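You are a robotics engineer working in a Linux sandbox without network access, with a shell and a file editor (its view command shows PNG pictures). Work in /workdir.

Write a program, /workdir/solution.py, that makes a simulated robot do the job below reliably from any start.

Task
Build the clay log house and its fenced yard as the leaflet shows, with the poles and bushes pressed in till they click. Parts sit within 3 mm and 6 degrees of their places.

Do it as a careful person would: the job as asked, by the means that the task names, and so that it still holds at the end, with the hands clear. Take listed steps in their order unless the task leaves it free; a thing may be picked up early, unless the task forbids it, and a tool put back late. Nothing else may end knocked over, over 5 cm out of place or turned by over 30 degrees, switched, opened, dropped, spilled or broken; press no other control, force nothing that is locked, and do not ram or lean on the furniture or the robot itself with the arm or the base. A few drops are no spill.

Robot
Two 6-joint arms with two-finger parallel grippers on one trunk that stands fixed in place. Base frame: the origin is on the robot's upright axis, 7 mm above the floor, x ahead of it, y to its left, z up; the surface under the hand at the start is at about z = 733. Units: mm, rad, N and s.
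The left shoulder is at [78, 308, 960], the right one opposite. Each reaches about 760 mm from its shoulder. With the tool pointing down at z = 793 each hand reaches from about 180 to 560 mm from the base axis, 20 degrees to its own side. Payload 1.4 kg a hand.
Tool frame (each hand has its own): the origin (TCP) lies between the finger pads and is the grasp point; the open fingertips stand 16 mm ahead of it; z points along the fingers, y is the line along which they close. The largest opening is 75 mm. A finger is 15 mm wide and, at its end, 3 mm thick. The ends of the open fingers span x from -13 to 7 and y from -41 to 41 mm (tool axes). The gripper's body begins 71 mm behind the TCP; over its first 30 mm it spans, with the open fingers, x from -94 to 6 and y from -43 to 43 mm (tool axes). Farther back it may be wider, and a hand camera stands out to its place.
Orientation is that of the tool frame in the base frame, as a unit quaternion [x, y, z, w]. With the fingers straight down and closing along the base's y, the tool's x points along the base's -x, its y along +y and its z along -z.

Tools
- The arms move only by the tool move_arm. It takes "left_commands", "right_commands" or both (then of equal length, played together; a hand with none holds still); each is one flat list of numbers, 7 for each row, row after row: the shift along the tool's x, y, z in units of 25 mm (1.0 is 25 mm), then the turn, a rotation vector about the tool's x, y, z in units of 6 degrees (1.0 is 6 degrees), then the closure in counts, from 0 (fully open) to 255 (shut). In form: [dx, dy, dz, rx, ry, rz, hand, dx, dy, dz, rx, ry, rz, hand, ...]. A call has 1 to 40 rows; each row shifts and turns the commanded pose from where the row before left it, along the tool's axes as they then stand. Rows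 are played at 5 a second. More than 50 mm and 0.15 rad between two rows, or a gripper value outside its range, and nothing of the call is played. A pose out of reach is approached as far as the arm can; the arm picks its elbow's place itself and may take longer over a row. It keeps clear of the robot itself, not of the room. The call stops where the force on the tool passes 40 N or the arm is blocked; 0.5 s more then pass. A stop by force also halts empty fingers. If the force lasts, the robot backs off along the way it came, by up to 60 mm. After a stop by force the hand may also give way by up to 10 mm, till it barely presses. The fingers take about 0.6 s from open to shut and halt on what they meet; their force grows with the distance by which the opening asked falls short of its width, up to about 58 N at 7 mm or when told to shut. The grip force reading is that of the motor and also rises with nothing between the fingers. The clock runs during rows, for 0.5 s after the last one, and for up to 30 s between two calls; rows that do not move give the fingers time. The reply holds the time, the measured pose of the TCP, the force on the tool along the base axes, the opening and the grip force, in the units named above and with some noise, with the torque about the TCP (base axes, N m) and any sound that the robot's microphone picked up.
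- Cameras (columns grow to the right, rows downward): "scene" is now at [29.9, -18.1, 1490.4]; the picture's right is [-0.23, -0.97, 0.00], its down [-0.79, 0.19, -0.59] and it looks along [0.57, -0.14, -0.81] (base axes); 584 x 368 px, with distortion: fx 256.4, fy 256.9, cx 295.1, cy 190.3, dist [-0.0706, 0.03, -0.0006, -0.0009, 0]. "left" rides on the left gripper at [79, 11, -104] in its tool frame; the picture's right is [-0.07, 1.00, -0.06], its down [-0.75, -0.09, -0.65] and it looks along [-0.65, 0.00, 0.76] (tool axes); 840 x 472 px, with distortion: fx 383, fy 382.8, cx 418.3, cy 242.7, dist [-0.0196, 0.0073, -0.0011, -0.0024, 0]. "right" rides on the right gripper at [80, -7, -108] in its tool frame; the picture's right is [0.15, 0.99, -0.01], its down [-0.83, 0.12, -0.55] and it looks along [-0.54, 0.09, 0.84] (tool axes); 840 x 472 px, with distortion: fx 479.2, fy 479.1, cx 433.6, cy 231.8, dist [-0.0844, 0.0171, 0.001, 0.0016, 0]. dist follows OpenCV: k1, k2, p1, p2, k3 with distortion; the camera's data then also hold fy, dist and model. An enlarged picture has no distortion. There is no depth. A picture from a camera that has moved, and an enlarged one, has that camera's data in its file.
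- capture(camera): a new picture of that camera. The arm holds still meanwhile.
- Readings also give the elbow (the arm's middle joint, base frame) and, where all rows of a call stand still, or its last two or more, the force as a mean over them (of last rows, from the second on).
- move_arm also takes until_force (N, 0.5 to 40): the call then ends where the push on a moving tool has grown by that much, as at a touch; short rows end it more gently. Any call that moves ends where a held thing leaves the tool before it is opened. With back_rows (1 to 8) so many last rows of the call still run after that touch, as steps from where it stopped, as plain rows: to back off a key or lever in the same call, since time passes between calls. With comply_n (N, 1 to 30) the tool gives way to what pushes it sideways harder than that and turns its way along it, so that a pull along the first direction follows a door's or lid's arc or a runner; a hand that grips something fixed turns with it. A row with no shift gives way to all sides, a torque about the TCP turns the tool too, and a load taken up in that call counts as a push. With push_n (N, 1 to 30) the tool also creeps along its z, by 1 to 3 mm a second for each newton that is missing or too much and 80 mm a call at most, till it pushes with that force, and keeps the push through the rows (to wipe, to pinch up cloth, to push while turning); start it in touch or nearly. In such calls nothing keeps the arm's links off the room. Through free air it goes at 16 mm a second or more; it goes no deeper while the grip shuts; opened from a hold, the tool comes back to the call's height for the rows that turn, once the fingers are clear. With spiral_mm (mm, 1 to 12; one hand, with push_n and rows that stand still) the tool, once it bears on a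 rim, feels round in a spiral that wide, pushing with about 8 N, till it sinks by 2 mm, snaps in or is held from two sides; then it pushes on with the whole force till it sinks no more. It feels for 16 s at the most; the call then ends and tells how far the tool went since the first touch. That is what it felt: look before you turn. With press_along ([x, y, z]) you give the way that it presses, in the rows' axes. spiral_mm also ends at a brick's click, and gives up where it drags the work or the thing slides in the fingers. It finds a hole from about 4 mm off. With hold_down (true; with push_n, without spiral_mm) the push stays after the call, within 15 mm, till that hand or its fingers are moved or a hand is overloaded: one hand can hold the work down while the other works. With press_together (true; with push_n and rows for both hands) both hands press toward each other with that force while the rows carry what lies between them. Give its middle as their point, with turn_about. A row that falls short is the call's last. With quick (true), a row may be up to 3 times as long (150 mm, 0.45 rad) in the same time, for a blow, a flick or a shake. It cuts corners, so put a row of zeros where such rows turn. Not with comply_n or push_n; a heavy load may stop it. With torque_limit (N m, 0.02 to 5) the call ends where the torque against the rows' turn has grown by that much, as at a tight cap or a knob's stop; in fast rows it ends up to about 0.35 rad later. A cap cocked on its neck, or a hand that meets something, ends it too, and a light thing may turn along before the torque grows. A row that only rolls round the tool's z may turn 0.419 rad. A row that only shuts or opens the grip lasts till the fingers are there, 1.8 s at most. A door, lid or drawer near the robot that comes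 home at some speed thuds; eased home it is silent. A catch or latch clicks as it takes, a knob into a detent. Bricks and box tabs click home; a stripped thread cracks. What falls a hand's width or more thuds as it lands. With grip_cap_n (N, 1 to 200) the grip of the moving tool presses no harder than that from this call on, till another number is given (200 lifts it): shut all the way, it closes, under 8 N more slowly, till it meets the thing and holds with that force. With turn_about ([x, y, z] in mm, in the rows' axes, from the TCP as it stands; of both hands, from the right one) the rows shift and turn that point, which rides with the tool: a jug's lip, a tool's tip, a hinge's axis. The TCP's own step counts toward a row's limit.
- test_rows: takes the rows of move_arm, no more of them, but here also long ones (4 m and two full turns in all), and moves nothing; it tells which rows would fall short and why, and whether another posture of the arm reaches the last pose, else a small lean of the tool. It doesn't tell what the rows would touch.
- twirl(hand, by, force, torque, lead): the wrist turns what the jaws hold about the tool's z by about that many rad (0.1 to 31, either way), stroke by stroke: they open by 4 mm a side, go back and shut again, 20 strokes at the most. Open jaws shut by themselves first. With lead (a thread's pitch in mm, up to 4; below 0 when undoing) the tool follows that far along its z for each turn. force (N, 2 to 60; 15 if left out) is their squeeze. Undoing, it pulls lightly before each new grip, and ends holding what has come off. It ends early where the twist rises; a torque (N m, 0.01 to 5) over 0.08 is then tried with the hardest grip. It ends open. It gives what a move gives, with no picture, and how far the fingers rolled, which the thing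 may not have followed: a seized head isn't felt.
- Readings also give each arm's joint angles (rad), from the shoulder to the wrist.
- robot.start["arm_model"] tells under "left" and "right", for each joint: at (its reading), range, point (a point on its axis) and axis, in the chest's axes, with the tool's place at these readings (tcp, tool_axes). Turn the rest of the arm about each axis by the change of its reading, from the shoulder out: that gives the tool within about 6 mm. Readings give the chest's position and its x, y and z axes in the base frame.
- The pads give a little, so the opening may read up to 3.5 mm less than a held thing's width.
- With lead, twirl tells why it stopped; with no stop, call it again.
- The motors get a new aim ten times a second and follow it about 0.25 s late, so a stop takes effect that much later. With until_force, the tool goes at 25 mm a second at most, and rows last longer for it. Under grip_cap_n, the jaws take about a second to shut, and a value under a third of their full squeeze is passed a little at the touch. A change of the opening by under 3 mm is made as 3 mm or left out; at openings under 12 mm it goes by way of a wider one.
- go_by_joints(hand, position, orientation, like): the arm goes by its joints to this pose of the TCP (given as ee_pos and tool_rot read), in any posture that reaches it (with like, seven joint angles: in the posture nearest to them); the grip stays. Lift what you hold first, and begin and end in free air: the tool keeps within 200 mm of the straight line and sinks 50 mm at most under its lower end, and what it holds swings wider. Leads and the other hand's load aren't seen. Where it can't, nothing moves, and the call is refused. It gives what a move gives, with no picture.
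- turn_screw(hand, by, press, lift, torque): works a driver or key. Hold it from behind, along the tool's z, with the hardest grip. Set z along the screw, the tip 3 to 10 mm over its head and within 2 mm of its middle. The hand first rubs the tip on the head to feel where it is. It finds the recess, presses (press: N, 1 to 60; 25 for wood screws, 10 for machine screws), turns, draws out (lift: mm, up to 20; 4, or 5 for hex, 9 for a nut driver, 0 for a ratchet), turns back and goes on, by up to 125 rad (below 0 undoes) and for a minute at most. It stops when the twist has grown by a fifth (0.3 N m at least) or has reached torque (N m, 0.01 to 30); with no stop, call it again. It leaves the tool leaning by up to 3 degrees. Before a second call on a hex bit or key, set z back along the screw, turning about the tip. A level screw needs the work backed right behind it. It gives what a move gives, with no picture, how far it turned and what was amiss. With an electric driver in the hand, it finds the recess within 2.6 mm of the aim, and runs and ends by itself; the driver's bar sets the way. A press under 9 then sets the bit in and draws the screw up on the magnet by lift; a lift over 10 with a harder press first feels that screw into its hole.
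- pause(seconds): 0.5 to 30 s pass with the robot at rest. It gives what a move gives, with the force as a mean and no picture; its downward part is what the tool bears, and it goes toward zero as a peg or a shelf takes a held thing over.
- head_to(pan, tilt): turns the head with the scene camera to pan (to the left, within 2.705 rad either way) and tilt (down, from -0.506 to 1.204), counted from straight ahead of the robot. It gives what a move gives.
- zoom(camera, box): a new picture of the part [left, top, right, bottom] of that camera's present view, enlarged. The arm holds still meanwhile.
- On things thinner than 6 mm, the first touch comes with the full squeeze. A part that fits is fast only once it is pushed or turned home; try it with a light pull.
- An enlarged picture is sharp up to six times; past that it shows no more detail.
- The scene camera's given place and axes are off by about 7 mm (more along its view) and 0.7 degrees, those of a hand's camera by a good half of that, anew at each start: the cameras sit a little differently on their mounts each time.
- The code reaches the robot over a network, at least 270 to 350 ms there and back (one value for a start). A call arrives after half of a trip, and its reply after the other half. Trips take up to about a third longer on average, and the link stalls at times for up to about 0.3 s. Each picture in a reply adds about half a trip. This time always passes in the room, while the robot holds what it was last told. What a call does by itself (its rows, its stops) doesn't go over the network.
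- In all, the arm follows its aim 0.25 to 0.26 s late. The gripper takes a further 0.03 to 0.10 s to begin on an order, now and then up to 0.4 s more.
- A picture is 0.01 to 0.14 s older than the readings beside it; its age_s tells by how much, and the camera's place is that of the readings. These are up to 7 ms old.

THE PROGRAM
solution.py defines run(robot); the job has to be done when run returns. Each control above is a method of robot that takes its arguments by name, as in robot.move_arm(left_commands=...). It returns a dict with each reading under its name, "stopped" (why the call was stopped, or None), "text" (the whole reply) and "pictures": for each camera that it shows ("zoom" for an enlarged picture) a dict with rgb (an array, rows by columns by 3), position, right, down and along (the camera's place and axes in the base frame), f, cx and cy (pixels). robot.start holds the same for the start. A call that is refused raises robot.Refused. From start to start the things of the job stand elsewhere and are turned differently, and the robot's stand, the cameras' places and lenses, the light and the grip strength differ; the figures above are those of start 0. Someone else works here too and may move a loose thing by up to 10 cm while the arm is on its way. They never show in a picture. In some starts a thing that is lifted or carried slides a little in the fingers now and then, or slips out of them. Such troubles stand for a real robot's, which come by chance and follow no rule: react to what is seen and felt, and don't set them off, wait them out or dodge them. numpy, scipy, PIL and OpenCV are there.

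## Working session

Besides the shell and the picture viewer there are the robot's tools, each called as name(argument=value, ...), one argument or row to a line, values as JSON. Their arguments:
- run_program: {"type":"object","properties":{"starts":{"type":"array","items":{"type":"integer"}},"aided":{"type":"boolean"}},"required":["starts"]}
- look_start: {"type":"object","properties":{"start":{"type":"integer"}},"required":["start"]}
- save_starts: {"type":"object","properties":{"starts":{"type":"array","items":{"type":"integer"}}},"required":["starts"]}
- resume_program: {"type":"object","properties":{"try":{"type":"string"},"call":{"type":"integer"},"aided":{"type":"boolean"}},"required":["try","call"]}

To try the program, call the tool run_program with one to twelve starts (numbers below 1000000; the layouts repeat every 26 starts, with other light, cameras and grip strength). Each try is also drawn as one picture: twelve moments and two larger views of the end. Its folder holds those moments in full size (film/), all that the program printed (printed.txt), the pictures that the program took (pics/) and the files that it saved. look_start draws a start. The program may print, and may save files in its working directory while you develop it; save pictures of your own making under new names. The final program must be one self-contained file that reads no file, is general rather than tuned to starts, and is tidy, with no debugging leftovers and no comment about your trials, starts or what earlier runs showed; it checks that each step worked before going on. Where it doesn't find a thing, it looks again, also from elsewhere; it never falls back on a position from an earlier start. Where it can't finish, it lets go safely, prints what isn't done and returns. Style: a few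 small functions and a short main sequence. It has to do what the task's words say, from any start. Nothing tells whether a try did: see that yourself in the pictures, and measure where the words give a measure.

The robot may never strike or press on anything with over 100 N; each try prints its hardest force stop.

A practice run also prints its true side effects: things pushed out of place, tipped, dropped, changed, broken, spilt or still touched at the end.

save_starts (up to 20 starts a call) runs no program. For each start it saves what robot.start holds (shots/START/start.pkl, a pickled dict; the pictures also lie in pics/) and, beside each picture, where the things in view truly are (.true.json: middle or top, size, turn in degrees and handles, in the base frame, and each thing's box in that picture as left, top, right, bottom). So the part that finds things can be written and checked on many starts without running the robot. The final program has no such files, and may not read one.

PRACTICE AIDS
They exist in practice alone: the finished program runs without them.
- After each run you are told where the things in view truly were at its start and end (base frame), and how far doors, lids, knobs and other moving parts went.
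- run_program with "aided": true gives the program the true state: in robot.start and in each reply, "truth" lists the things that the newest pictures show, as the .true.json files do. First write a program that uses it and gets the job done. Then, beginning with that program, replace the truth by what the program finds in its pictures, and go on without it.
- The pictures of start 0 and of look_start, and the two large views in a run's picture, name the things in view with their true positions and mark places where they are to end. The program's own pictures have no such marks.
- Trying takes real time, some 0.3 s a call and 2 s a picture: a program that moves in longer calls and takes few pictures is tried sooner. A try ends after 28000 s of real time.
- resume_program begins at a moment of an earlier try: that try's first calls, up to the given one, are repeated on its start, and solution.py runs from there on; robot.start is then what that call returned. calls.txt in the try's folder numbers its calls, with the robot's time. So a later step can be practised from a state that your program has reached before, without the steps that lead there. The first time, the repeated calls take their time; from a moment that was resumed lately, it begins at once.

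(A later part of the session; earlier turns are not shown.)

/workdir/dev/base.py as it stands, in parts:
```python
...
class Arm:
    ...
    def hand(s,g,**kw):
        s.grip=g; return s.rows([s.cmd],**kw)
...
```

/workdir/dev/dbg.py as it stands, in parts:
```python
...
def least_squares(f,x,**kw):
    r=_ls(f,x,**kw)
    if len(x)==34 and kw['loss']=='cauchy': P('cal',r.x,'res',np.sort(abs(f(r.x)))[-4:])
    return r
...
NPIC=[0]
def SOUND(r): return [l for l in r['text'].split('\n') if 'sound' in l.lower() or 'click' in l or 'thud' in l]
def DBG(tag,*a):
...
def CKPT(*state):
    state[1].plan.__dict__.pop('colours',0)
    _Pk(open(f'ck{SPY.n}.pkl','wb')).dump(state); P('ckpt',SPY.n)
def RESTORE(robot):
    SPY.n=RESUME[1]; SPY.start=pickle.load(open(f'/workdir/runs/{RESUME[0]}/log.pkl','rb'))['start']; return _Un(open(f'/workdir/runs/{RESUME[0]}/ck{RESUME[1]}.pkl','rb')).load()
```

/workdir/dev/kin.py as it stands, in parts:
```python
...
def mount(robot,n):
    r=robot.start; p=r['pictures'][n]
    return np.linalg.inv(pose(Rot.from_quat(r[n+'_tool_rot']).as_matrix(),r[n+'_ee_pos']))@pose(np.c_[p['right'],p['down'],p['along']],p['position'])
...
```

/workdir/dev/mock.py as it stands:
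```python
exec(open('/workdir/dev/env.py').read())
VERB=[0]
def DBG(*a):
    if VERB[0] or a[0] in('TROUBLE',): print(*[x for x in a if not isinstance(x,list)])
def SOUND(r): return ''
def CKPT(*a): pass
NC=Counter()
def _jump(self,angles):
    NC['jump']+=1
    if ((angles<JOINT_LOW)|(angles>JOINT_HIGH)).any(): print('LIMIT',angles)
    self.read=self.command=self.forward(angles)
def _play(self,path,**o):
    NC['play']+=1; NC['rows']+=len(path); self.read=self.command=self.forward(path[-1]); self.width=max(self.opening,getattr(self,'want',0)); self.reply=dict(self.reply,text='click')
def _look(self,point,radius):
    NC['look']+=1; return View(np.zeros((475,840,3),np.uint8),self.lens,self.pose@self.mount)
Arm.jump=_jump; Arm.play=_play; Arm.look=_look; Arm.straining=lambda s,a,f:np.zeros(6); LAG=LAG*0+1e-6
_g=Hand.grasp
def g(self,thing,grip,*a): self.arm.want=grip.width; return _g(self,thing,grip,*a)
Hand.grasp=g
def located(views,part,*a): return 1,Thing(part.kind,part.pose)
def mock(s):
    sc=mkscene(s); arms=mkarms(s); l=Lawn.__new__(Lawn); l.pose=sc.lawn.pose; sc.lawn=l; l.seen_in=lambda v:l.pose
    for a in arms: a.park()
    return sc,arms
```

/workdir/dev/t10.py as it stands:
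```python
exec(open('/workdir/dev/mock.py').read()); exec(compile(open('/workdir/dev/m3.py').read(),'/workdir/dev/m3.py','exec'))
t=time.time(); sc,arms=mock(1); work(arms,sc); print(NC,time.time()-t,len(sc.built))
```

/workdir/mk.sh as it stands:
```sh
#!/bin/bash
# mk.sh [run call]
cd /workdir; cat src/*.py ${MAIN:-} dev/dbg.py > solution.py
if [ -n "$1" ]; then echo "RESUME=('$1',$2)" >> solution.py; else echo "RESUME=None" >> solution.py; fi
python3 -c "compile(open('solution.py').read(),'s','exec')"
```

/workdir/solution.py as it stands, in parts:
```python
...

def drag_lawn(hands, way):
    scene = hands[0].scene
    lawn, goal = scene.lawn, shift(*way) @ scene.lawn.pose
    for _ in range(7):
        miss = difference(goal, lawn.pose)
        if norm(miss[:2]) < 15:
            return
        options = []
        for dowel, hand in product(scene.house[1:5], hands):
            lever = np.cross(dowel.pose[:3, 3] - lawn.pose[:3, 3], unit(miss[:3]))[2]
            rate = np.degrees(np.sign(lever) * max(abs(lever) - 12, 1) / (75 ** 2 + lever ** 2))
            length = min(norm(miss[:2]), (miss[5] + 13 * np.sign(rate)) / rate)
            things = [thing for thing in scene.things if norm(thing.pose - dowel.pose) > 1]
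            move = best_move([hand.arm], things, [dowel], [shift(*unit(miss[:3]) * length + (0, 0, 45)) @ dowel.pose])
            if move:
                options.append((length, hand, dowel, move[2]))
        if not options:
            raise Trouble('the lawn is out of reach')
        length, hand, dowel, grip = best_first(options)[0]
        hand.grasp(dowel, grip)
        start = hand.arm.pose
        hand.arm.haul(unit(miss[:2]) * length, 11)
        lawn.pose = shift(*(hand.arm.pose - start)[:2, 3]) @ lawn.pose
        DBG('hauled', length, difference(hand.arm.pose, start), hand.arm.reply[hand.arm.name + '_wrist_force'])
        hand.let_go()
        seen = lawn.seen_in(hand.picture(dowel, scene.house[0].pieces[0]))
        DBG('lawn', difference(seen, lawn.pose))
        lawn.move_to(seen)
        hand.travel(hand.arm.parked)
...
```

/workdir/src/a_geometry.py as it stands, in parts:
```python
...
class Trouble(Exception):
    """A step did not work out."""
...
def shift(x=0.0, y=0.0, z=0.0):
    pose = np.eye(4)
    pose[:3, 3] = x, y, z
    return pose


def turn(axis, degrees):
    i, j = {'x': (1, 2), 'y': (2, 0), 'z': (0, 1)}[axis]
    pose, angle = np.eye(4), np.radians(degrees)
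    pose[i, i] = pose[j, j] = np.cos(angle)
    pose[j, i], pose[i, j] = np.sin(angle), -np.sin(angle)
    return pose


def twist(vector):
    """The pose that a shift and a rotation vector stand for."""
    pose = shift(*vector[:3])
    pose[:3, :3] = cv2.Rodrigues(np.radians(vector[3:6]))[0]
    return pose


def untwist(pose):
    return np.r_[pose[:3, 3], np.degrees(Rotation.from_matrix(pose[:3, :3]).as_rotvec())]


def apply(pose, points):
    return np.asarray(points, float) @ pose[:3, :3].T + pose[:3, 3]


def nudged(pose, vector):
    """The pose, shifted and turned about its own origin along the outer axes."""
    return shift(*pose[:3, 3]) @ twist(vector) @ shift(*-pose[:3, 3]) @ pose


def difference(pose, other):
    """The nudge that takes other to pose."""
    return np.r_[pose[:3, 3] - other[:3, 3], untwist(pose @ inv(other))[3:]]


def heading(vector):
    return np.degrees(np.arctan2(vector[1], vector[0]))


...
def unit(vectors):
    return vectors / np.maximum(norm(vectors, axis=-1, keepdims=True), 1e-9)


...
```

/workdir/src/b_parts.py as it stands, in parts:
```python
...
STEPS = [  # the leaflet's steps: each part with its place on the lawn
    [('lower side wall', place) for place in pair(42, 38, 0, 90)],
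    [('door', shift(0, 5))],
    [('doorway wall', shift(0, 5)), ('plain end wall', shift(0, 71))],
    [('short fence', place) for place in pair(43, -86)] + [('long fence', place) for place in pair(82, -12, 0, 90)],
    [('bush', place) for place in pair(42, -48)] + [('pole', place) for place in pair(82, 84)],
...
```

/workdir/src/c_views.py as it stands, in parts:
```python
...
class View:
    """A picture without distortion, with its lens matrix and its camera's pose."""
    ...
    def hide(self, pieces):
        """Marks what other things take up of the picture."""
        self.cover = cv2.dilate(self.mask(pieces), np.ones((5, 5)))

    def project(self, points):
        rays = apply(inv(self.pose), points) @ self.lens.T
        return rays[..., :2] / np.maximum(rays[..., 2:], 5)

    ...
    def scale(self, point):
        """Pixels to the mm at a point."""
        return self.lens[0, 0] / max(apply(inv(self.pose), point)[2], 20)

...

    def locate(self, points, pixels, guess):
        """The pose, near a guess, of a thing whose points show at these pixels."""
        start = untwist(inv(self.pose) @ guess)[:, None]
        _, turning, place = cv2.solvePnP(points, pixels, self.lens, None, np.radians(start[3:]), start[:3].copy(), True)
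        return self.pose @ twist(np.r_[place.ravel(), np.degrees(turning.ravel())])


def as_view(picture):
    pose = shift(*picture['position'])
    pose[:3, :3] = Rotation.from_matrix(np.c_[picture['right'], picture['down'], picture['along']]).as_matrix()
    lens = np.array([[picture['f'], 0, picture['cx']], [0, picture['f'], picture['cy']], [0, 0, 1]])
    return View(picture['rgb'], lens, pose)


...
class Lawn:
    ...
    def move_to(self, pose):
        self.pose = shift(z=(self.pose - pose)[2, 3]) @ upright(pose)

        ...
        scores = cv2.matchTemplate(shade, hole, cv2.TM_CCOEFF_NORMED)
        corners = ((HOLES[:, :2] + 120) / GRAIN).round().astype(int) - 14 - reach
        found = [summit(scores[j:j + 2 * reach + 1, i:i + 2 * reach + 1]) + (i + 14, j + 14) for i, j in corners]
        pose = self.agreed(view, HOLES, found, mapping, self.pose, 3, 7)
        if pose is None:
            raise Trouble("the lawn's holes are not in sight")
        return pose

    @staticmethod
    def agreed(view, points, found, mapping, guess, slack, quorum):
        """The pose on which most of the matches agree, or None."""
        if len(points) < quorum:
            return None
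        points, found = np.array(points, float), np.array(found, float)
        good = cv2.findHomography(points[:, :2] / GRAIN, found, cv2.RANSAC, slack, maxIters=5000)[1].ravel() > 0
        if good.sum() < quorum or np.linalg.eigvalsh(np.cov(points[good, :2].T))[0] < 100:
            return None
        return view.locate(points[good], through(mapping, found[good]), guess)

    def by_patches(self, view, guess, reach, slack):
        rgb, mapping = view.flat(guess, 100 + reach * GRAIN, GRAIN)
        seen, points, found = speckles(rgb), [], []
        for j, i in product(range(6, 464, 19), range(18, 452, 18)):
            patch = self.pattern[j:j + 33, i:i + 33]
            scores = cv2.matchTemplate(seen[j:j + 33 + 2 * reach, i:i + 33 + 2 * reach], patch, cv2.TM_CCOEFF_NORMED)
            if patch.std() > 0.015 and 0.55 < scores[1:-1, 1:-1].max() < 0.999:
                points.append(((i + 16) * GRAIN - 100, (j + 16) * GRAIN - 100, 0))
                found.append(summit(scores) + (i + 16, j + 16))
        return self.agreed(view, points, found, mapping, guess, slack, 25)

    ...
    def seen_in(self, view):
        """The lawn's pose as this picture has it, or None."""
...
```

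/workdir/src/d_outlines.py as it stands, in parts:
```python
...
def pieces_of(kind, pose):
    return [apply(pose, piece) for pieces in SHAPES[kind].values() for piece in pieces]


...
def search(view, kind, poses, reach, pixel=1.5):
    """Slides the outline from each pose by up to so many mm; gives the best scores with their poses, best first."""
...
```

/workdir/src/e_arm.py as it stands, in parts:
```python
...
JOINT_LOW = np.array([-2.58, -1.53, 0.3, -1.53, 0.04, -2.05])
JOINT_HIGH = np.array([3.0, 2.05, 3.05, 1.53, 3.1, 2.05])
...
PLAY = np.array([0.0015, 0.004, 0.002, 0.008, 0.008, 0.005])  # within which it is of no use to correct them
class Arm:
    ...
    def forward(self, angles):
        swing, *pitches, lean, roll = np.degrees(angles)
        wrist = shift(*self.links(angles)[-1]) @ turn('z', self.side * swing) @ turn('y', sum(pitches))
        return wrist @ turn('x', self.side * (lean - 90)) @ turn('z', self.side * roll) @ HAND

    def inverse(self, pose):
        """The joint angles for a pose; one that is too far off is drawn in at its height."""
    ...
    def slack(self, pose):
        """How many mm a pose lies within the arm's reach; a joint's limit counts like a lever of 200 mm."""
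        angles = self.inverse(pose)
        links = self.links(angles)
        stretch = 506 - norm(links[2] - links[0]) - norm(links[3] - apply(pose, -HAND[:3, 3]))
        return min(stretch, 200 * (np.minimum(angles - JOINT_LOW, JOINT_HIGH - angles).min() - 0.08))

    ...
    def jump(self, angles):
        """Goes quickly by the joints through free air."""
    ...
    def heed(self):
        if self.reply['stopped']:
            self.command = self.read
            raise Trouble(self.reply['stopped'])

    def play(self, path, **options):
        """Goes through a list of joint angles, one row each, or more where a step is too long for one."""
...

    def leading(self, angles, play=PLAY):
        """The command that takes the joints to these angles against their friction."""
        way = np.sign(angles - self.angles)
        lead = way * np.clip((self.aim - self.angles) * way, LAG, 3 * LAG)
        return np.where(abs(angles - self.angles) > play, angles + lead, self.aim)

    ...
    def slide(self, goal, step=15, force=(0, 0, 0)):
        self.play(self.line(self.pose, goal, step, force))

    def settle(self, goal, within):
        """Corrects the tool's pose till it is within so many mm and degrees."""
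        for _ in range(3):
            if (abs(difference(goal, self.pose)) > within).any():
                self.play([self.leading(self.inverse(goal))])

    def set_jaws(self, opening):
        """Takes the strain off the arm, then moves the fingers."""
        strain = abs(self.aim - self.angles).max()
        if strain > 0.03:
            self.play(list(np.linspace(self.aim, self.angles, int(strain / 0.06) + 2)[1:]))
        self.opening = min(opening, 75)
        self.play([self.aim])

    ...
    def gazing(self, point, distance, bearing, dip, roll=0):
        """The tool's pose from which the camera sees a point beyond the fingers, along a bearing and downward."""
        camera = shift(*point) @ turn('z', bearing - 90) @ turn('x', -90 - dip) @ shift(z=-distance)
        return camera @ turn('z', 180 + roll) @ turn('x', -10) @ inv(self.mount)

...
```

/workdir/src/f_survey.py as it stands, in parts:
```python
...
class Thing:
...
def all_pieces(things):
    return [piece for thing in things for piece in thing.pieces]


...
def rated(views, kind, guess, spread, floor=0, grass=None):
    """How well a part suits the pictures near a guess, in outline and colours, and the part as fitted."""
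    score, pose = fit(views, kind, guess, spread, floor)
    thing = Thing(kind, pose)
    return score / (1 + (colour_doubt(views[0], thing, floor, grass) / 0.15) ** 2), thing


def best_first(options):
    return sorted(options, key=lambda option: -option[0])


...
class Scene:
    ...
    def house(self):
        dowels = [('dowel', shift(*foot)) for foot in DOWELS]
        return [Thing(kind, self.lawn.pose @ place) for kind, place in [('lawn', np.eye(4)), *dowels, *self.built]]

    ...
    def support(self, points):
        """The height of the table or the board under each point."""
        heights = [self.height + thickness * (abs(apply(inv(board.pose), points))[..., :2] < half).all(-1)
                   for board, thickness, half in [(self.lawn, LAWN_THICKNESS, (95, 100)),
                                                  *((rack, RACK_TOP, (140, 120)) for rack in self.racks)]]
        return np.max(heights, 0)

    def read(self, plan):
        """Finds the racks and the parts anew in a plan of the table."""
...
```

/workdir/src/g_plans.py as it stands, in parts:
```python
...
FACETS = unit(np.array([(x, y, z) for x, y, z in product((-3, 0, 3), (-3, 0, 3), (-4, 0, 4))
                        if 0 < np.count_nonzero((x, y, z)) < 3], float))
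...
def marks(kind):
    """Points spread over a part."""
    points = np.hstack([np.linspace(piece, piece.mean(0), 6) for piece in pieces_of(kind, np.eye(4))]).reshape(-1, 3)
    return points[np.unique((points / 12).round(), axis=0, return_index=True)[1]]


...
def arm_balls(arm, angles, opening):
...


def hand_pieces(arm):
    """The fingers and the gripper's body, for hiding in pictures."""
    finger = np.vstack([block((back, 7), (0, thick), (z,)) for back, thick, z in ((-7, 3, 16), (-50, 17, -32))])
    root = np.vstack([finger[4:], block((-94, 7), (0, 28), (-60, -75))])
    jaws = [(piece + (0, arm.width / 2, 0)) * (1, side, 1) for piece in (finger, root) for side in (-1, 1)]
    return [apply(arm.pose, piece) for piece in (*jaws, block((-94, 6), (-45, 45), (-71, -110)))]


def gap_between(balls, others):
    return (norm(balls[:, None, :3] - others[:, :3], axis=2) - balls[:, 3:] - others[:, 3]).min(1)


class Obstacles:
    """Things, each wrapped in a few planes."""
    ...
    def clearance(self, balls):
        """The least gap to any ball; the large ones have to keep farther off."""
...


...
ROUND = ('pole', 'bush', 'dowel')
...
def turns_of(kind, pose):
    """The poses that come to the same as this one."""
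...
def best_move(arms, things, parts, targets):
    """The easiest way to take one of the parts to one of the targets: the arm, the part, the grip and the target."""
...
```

```bash
cd /workdir && python3 - <<'EOF'
s=open('src/c_views.py').read()
a=s.index('    def locate(self'); b=s.index('def as_view')
s=s[:a]+'''    def locate(self, points, pixels, guess, level):
        """The pose, near a guess, of a board whose points show at these pixels; it lies about like the pose level."""
        def misfits(change):
            pose = guess @ twist(change)
            return np.r_[(self.project(apply(pose, points)) - pixels).ravel(), 100 * pose[:3, 2] @ level[:3, :2]]

        return guess @ twist(least_squares(misfits, np.zeros(6), loss='soft_l1').x)


'''+s[b:]
s=s.replace('''    @staticmethod
    def agreed(view,''','''    def agreed(self, view,''').replace("found[good]), guess)","found[good]), guess, self.pose)")
s=s.replace("[0] < 100:","[0] < 40:").replace("guess, slack, 25)","guess, slack, 16)")
open('src/c_views.py','w').write(s)
s=open('src/g_plans.py').read()
s=s.replace("def hand_pieces(arm):","def hand_pieces(tool, width):").replace("(0, arm.width / 2, 0)","(0, width / 2 + 0.5, 0)").replace("[apply(arm.pose, piece) for piece in (*jaws","[apply(tool, piece) for piece in (*jaws")
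s=s.replace('''def gap_between(''','''def screens(thing, others, eye):
    """What of the other things may stand between a thing and an eye."""
    corners, eye, found = np.vstack(pieces_of(thing.kind, np.eye(4))), apply(inv(thing.pose), eye), []
    for piece, axis in product(all_pieces(others), np.vstack([np.eye(3), -np.eye(3)])):
        piece, level = apply(inv(thing.pose), piece), (corners @ axis).max()
        if eye @ axis > level and (piece @ axis).max() > level:
            found.append(apply(thing.pose, piece + np.outer((level - piece @ axis).clip(0), axis)))
    return found


def gap_between(''')
open('src/g_plans.py','w').write(s)
s=open('src/e_arm.py').read()
s=s.replace('''        if self.reply['stopped']:
            self.command = self.read
            raise Trouble(self.reply['stopped'])''','''        if self.reply['stopped'] or 'out of reach' in self.reply['text']:
            self.command = self.read
            raise Trouble(self.reply['stopped'] or f'the {self.name} arm falls short')''')
s=s.replace('''    def set_jaws(''','''    def stroke(self, goal, length):
        """Comes straight down to a pose, always with the same run-up, so that the joints trail alike each time."""
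        path = [self.inverse(shift(z=height) @ goal) for height in np.arange(0, length + 13, 4)[::-1]]
        run_up = RUN_UP * np.sign(path[0] - path[-1] + 1e-3)
        self.jump(path[0] + run_up)
        self.play([path[1] + run_up / 2, *path[3:]])

    def set_jaws(''')
s=s.replace("PLAY = ","RUN_UP = np.array([0.012, 0, 0.012, 0.025, 0.025, 0.025])  # which gets them all moving\nPLAY = ")
s=s.replace("def leading(self, angles, play=PLAY):","def leading(self, angles):").replace("> play, angles","> PLAY, angles")
open('src/e_arm.py','w').write(s)
s=open('src/h_hands.py').read()
open('src/j_boards.py','w').write('\n\n'+s[s.index('def drag_lawn'):])
EOF
cat > src/h_hands.py <<'EOF'


# ---------------------------------------------------------------- moving about, looking and taking

class Lost(Trouble):
    """Something is not where it was thought to be."""


class Hand:
    """An arm at work in the scene."""

    def __init__(self, arm, scene):
        self.arm, self.scene, self.other = arm, scene, None
        self.error = np.eye(4)  # takes the arm's poses to where its camera finds them, beside the lawn

    @property
    def tool(self):
        return self.error @ self.arm.pose

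    @property
    def held(self):
        return Thing(self.arm.load.kind, self.tool @ self.arm.load.pose)

    def holding(self, pose):
        """The arm's pose that brings the load to this one."""
        return inv(self.error) @ pose @ inv(self.arm.load.pose)

    def bulk(self):
        """The larger balls that fill the arm; with a load, also where it will be when it has set that down."""
        arm = self.arm
        balls = arm_balls(arm, arm.angles, arm.width)
        balls = balls[balls[:, 3] > 7]
        return np.vstack([balls, balls - (0, 0, 50, 0)]) if arm.load else balls

    def room(self, angles, obstacles, others):
        """How far the arm and its load would stay from things and from the other arm."""
        arm, balls = self.arm, arm_balls(self.arm, angles, self.arm.width)
        apart = gap_between(balls[balls[:, 3] > 7], others).min()
        if arm.load:
            load = apply(arm.forward(angles) @ arm.load.pose, marks(arm.load.kind))
            balls = np.vstack([balls, np.insert(load, 3, 0, 1)])
        return min(obstacles.clearance(balls), apart - 50)

    def route(self, goal):
        """The stops on the lowest clear way to a pose, or None."""
        arm, obstacles, others, routes = self.arm, Obstacles(self.scene.things), self.other.bulk(), []
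        for detour, level in product(([], [arm.parked]), self.scene.height + np.array([0, 120, 170, 230, 300, 380])):
            up, over = [[shift(z=level - pose[2, 3]) @ pose] * int(pose[2, 3] < level - 15) for pose in (arm.pose, goal)]
            stops = [arm.inverse(pose) for pose in (arm.pose, *up, *detour, *over, goal)]
            stops = np.clip(stops, JOINT_LOW + 0.06, JOINT_HIGH - 0.06)
            path = np.linspace(stops[:-1], stops[1:], 14, axis=1).reshape(-1, 6)
            rooms = np.array([self.room(angles, obstacles, others) for angles in path])
            ends = [rooms[k] - 3 + 60 * norm(path - path[k], axis=1) for k in (0, -1)]
            if (rooms > np.min(ends, 0).clip(max=25)).all():
                return stops[1:]
            if rooms.min() > min(0, rooms[0] - 3):
                routes.append((rooms.min(), stops[1:]))
        return best_first(routes)[0][1] if routes else None

    def travel(self, *goals):
        """Goes to the first of these poses to which there is a way."""
        for goal in goals:
            stops = [] if norm(difference(goal, self.arm.pose)) < 12 else self.route(goal)
            if stops is not None:
                for angles in stops:
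                    self.arm.jump(angles)
                return
        raise Trouble(f'the {self.arm.name} arm finds no clear way')

    def park(self):
        self.travel(self.arm.parked)

    def viewpoints(self, thing, earlier, distances, dips):
        """Poses from which the camera sees a thing well, and from another side than these earlier cameras."""
        arm, points = self.arm, apply(thing.pose, marks(thing.kind))
        middle, obstacles, others, options = points.mean(0), Obstacles(self.scene.things), self.other.bulk(), []
        blinds = Obstacles([other for other in self.scene.things if other is not thing])
        fingers = arm_balls(self.other.arm, self.other.arm.angles, self.other.arm.width)
        for distance, bearing, dip in product(distances, range(-180, 180, 15), dips):
            pose = arm.gazing(middle, distance, bearing, dip)
            if arm.slack(pose) > 0 and self.room(arm.inverse(pose), obstacles, others) > 25:
                eye = apply(pose, arm.mount[:3, 3])
                sights = (points[:, None] + unit(eye - middle) * np.arange(12, distance, 14)[:, None]).reshape(-1, 3)
                gaps = gap_between(np.insert(sights, 3, 3, 1), fingers[fingers[:, 3] > 4])
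                free = (np.minimum(blinds.gaps(sights), gaps).reshape(len(points), -1) > 0).all(1)
                alike = np.cos(np.radians([heading(middle - camera[:3, 3]) - bearing for camera in earlier]))
                options.append((5 * free.mean() - 3 * (alike ** 4).sum() - 0.3 * norm(arm.inverse(pose) - arm.angles)
                                - distance / 200 - dip / 60, pose))
        return [pose for _, pose in best_first(options)[:8]]

    def picture(self, points):
        """A picture that takes in these points."""
        arm = self.arm
        whole = View(None, arm.lens, arm.pose @ arm.mount)
        pixels = whole.project(points).clip(0, 2 * arm.lens[:2, 2])
        middle = whole.pose[:3, 3] + 200 * whole.ray((pixels.min(0) + pixels.max(0)) / 2)
        return arm.look(middle, (np.ptp(pixels, axis=0) / (3.5, 2) + 1).max() / whole.scale(middle))

    def screened(self, view, thing):
        """The picture with the hands and whatever stands before a thing marked."""
        others = [other for other in self.scene.house[1:] + self.scene.parts if other is not thing]
        view.hide(screens(thing, others + self.scene.fixtures[1:2], view.pose[:3, 3])
                  + hand_pieces(view.pose @ inv(self.arm.mount), self.arm.width)
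                  + hand_pieces(self.other.tool, self.other.arm.width))
        return view

    def close_up(self, part):
        points = apply(part.pose, marks(part.kind))[:, None] + 25 * FACETS
        return self.screened(self.picture(points.reshape(-1, 3)), part)

    def lawn_view(self, thing):
        """A picture of a thing over the lawn, with the camera located by the lawn; None if that fails."""
        lawn = self.scene.lawn
        view = self.picture(np.vstack([*thing.pieces, *self.scene.house[0].pieces]))
        seen = lawn.seen_in(view)
        DBG(' lawn', self.arm.name, None if seen is None else difference(seen, lawn.pose))
        if seen is None:
            return None
        if norm(difference(seen, lawn.pose)) > 8:
            lawn.move_to(seen)
            raise Lost('the lawn has moved')
        self.error = lawn.pose @ inv(seen)
        view.pose = self.error @ view.pose
        return view

    def examine(self, part, grip):
        """Finds a part's exact pose from two sides, and stays above it."""
        above = shift(z=50) @ part.pose @ grip.pose
        self.travel(*self.viewpoints(part, [above @ self.arm.mount], (220, 280), (45, 60, 75)))
        views = [self.close_up(part)]
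        self.travel(above)
        views.append(self.close_up(part))
        score, found = located(views, part, (6, 6, 2.5, 4, 4, 5), self.scene.support(part.pose[:3, 3]))
        if score < 0.2:
            raise Lost(f'the {part.kind} is not where it was')
        part.pose = found.pose

    def grasp(self, thing, grip):
        arm, tool = self.arm, thing.pose @ grip.pose
        self.travel(shift(z=50) @ tool)
        arm.opening = grip.opening
        arm.slide(shift(z=28) @ tool, 8)
        arm.settle(shift(z=28) @ tool, (2, 2, 6, 2, 2, 2))
        arm.slide(tool, 10)
        arm.settle(tool, 1.5)
        arm.set_jaws(0)
        DBG('gripped', difference(arm.pose, tool), arm.width)
        if not -3 < arm.width - grip.width < 3:
            raise Lost(f'the fingers miss the {thing.kind}')

    def take(self, part, grip):
        self.grasp(part, grip)
        slip = untwist(inv(self.arm.pose) @ part.pose @ grip.pose) * (1, 0, 1, 0, 1, 0)
        self.arm.load = Thing(part.kind, twist(slip) @ inv(grip.pose))
        self.scene.parts.remove(part)
        self.arm.slide(shift(z=55) @ self.arm.pose, 10)

    def let_go(self):
        arm = self.arm
        arm.set_jaws(arm.width + 14)
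        arm.load = None
        arm.slide(shift(z=50) @ arm.pose, 10)
        arm.set_jaws(75)


def located(views, part, spread, floor):
    """A part's pose from close pictures, with its score; it is known to about this spread along its own axes."""
    middle, spread = shift(*marks(part.kind).mean(0)), np.array(spread)
    axis = np.eye(6)[3 + spread[3:].argmax()] * spread
    turned = [part.pose @ middle @ twist(share * axis) @ inv(middle) for share in np.linspace(-2, 2, 7)]
    sights = [search(view, part.kind, turned, 16, 1)[0][1] for view in views]
    guesses = [part.pose]
    for chosen in [*zip(zip(views, sights)), zip(views, sights)]:
        weight, pull = np.diag(1 / spread[:3] ** 2), np.zeros(3)
        for view, sight in chosen:
            ray = unit(apply(inv(sight @ middle), view.pose[:3, 3]))
            across = np.eye(3) - np.outer(ray, ray)
            weight, pull = weight + across, pull + across @ (inv(part.pose) @ sight)[:3, 3]
        guesses.append(shift(*apply(part.pose, np.linalg.solve(weight, pull)) - sight[:3, 3]) @ sight)
    options = [rated(views, part.kind, guess, spread / 2, floor + 1) for guess in guesses]
    odd = [norm(untwist(inv(part.pose) @ found.pose) / spread) for _, found in options]
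    score, found = best_first((score / (1 + (off / 8) ** 2), found) for (score, found), off in zip(options, odd))[0]
    LOCATED(views, part, spread, floor, found, score, options)
    return score, found
EOF
cat > src/i_fitting.py <<'EOF'


# ---------------------------------------------------------------- fitting parts

ENTRIES = {  # heights over the seat: where a part comes between others, where it has to be in line; its leading point
    'lower side wall': (60, 60, (0, 0, 0)), 'window wall': (24, 24, (0, 0, 0)), 'gable': (18, 6, (0, 0, 18)),
    'plain end wall': (33, 33, (0, 0, 27)), 'doorway wall': (33, 33, (0, 0, 27)), 'door': (8, 8, (10, 0, -8)),
    'short fence': (8, 8, (0, 0, -8)), 'long fence': (8, 8, (0, 0, -8)), 'pole': (7, 7, (0, 0, -7)),
    'bush': (7, 7, (0, 0, -7)), 'beam': (9, 7, (0, 0, 0)), 'roof half': (8, 4, (0, 0, 25))}
CLICKING = ('pole', 'bush')


def measure(hand, cameras):
    """Looks from two sides how the load lies beside the lawn; the other hand goes on to a new side if it has to."""
    watcher, views = hand.other, []
    for looker in (hand, watcher, watcher, watcher):
        if looker is watcher and (len(cameras) == 1 or any(norm(view.pose - cameras[-1]) < 20 for view in views)):
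            watcher.travel(*watcher.viewpoints(hand.held, cameras, (260, 320, 400), (25, 35, 50)))
            cameras.append(watcher.arm.pose @ watcher.arm.mount)
        views += filter(None, [looker.lawn_view(hand.held)])
        if len(views) == 2:
            part = hand.held
            spread = (3, 3, 4, 4, 4, 0.1) if part.kind in ROUND else (4, 1.5, 4, 1.5, 4, 1.5)
            score, found = located([hand.screened(view, part) if norm(view.pose - hand.tool @ hand.arm.mount) < 5 else watcher.screened(view, part) for view in views], part, spread, hand.scene.lawn.pose[2, 3])
            if score < 0.15:
                raise Lost(f'the {part.kind} is not seen in the fingers')
            hand.arm.load.pose = inv(hand.tool) @ found.pose
            return
    raise Lost('the lawn is not made out')


def press(hand, seat, cameras):
    """Pushes the load home; tells whether it got there."""
    arm, kind = hand.arm, hand.arm.load.kind
    for force in (10, 18, 26, 33) if kind in CLICKING else (5, 10, 15):
        arm.slide(hand.holding(seat), 10, (0, 0, -force))
        DBG(' pushed', force, untwist(inv(seat) @ hand.held.pose), arm.reply[arm.name + '_wrist_force'], SOUND(arm.reply))
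        if 'snap' in arm.reply['text']:
            return True
        if kind not in CLICKING and (hand.held.pose - seat)[2, 3] < 2:
            measure(hand, cameras)
            if (abs(difference(hand.held.pose, seat)) < (2, 2, 1.2, 3, 3, 3)).all():
                return True
    return False


def insert(hand, seat):
    """Sets the load into its seat: it comes down again and again, each time corrected by how far it missed."""
    arm, kind = hand.arm, hand.arm.load.kind
    clear, entry, tip = ENTRIES[kind]
    tip = shift(*tip)
    goal = shift(z=entry) @ seat @ tip
    if kind == 'door':
        goal = goal @ shift(x=-3) @ turn('y', 14)
    hand.travel(hand.holding(shift(z=clear - entry + 30) @ goal @ inv(tip)))
    cameras = [arm.pose @ arm.mount]
    measure(hand, cameras)
    aim = shift(z=clear - entry + 5) @ goal
    arm.stroke(hand.holding(aim @ inv(tip)), 16)
    trim = difference(aim, hand.held.pose @ tip)
    DBG(' trim', trim)
    for attempt in range(14):
        spot = shift(*apply(turn('z', 137.5 * attempt), (0.45 * max(0, attempt - 2) ** 0.5, 0, 0))) @ goal
        arm.stroke(hand.holding(nudged(shift(z=-8) @ spot, trim) @ inv(tip)), clear - entry + 24)
        miss = difference(spot, hand.held.pose @ tip)
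        DBG(' landed', untwist(inv(goal) @ hand.held.pose @ tip), arm.reply[arm.name + '_wrist_force'])
        if norm(miss[:2]) < 4:
            if kind == 'door':
                arm.slide(hand.holding(shift(z=5) @ seat), 5, 3 * seat[:3, 0] - (0, 0, 4))
            if (hand.held.pose - seat)[2, 3] > entry - 3:
                arm.slide(shift(z=-2) @ arm.pose, 5, (0, 0, -7))
                DBG(' probed', untwist(inv(seat) @ hand.held.pose), arm.reply[arm.name + '_wrist_force'])
            if (hand.held.pose - seat)[2, 3] < entry - 3 and press(hand, seat, cameras):
                return
        trim += miss * (0.7, 0.7, 0, 0, 0, 0.7)
        arm.slide(shift(z=clear + 12 - (hand.held.pose - seat)[2, 3]) @ arm.pose, 8)
        if attempt % 2:
            measure(hand, cameras)
    raise Trouble(f'the {kind} does not go in')
EOF
cat >> dev/dbg.py <<'EOF'
KINDS={'log gable':'gable','plank door':'door','ridge beam':'beam','corner pole':'pole','rose bush':'bush'}
STATE={}
def TRUE(thing):
    """truth minus estimate, in the part's axes"""
    sc=STATE.get('scene'); lawn=part=None
    pts=np.vstack(pieces_of(thing.kind,np.eye(4))); c=apply(thing.pose,(pts.max(0)+pts.min(0))/2)
    for n,kw,r in REPLIES[::-1]:
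        lawn=next((t for t in r.get('truth') or [] if 'lawn' in t['name']),None)
        if lawn: break
    if not lawn or not sc: return ''
    W=sc.lawn.pose@inv(shift(*np.array(lawn['centre'])-[0,0,21])@turn('z',lawn['yaw']))
    o=[(apply(W,t['centre'])-c,t) for t in REPLIES[-1][2].get('truth') or [] if KINDS.get(t['name'],t['name'])==thing.kind]
    if not o: return ''
    d,t=min(o,key=lambda e:norm(e[0])); yaw=(t['yaw']+heading(W[:,0])-heading(thing.pose[:,0])+45)%90-45
    return f"true{np.round(d@thing.pose[:3,:3],1)} yaw {yaw:.0f} tilt {t['tilt']}/{np.degrees(np.arccos(min(1,thing.pose[2,2]))):.0f}"
def LOCATED(views,part,spread,floor,found,score,options):
    DBG('located',views,found,score,untwist(inv(part.pose)@found.pose),' '.join(f'{s:.2f}' for s,_ in options),TRUE(found))
    pickle.dump((part.pose,spread,floor),open(f'g{NPIC[0]:03d}.pkl','wb'))
EOF
sed -i "s/if 'sound' in l.lower() or 'click' in l or 'thud' in l/if 'heard' in l/" dev/dbg.py
cat > dev/m3.py <<'EOF'
def work(arms,scene):
    lawn=scene.lawn; STATE['scene']=scene
    hands=[Hand(a,scene) for a in arms]; hands[0].other,hands[1].other=hands[::-1]
    seen=lawn.seen_in(scene.head.look(lawn.pose[:3,3],5)); lawn.move_to(seen)
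    for kind,place in chain(*STEPS):
        if kind=='bush' or any(k==kind and norm(p-place)<1 for k,p in scene.built): continue
        CKPT(arms,scene)
        move=best_move(arms,scene.things,[p for p in scene.parts if p.kind==kind],turns_of(kind,lawn.pose@place))
        DBG('=====',kind,move and move[0].name)
        if not move: continue
        arm,part,grip,seat=move; hand=hands[arms.index(arm)]
        try:
            hand.other.park()
            hand.examine(part,grip); hand.take(part,grip); insert(hand,seat); scene.built.append((kind,place))
        except Trouble as e: DBG('TROUBLE',e)
        hand.let_go()
    for h in hands: h.park()
def run(robot):
    arms,scene=RESTORE(robot)
    work(arms,scene)
    scene.head.look(scene.lawn.pose[:3,3],6)
EOF
cat >> dev/mock.py <<'EOF'
STATE={}
class _H:
    def look(s,*a): return None
_mock=mock
def mock(s):
    sc,arms=_mock(s); sc.head=_H(); return sc,arms
EOF
sed -i "s/text='click'/text='snap'/" dev/mock.py; python3 dev/t10.py && MAIN=dev/m3.py ./mk.sh 024_start1 97
```

```text
TROUBLE the left arm finds no clear way
Counter({'rows': 391, 'play': 103, 'jump': 101, 'look': 40}) 4.019740104675293 10
```

```bash
cd /workdir && cat > dev/t10.py <<'EOF'
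exec(open('/workdir/dev/mock.py').read()); exec(compile(open('/workdir/dev/m3.py').read(),'/workdir/dev/m3.py','exec'))
import traceback
def DBG(*a):
    if a[0]=='=====': print(*a)
    if a[0]=='TROUBLE': traceback.print_exc()
t=time.time(); sc,arms=mock(1); sc.lawn.pose=shift(-163,-34)@sc.lawn.pose@turn('z',4); work(arms,sc); print(NC,time.time()-t,len(sc.built))
EOF
python3 dev/t10.py 2>&1 | grep -v '\^'
```

```text
===== lower side wall left
===== lower side wall left
===== door right
===== doorway wall left
===== plain end wall left
===== short fence right
===== short fence right
===== long fence right
===== long fence right
===== pole right
===== pole right
===== window wall left
===== window wall left
===== gable left
===== gable left
===== beam None
===== roof half right
===== roof half right
Counter({'rows': 655, 'play': 172, 'jump': 171, 'look': 68}) 6.472017049789429 17
```

resume_program(
  try="024_start1",
  call=97,
  aided=true,
)

```text
start 1: the program ran to its end; ended at 1204 s after 753 calls; force stops 0; side effects: none; picture: runs/027_start1/film.png
truly, at the start (base frame, mm): log house lawn middle [525.0, 14.0, 784.0], turned -92.0 degrees; lower side wall middle [490.0, 249.0, 768.0], turned -84.0 degrees; lower side wall middle [477.0, 384.0, 768.0], turned -84.0 degrees; doorway wall middle [420.0, 370.0, 768.0], turned 95.0 degrees; plain end wall middle [433.0, 243.0, 768.0], turned 96.0 degrees; window wall middle [375.0, 237.0, 763.0], turned -84.0 degrees; window wall middle [361.0, 372.0, 763.0], turned 96.0 degrees; log gable middle [535.0, 390.0, 782.0], turned 96.0 degrees; log gable middle [548.0, 254.0, 782.0], turned 96.0 degrees; plank door middle [540.0, -409.0, 767.0], turned 95.0 degrees; ridge beam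 middle [460.0, -409.0, 763.0], turned -118.0 degrees; roof half middle [575.0, -225.0, 790.0], turned 86.0 degrees; roof half middle [635.0, -370.0, 783.0], turned 157.0 degrees; long fence middle [523.0, -217.0, 770.0], turned 95.0 degrees; long fence middle [532.0, -321.0, 770.0], turned 95.0 degrees; short fence middle [467.0, -204.0, 770.0], turned 95.0 degrees
truly, at the end (base frame, mm): log house lawn middle [362.0, -20.0, 784.0], turned -88.0 degrees; lower side wall middle [398.0, 24.0, 781.0], turned -178.0 degrees; lower side wall middle [402.0, -61.0, 781.0], turned -177.0 degrees; doorway wall middle [366.0, -20.0, 781.0], turned -88.0 degrees; plain end wall middle [434.0, -17.0, 781.0], turned -88.0 degrees; window wall middle [411.0, -31.0, 792.0], turned 9.0 degrees; window wall middle [390.0, -2.0, 792.0], turned 2.0 degrees; log gable middle [319.0, -34.0, 768.0], turned -66.0 degrees; log gable middle [550.0, 254.0, 782.0], turned 95.0 degrees; plank door middle [365.0, -20.0, 772.0], turned -88.0 degrees; ridge beam middle [459.0, -409.0, 763.0], turned -118.0 degrees; roof half middle [398.0, -30.0, 819.0], turned 101.0 degrees; roof half middle [635.0, -370.0, 783.0], turned 157.0 degrees; long fence middle [354.0, -102.0, 775.0], turned 2.0 degrees; long fence middle [347.0, 61.0, 775.0], turned -178.0 degrees; short fence middle [278.0, -66.0, 775.0], turned -88.0 degrees
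real s 2012 cpu 111
```

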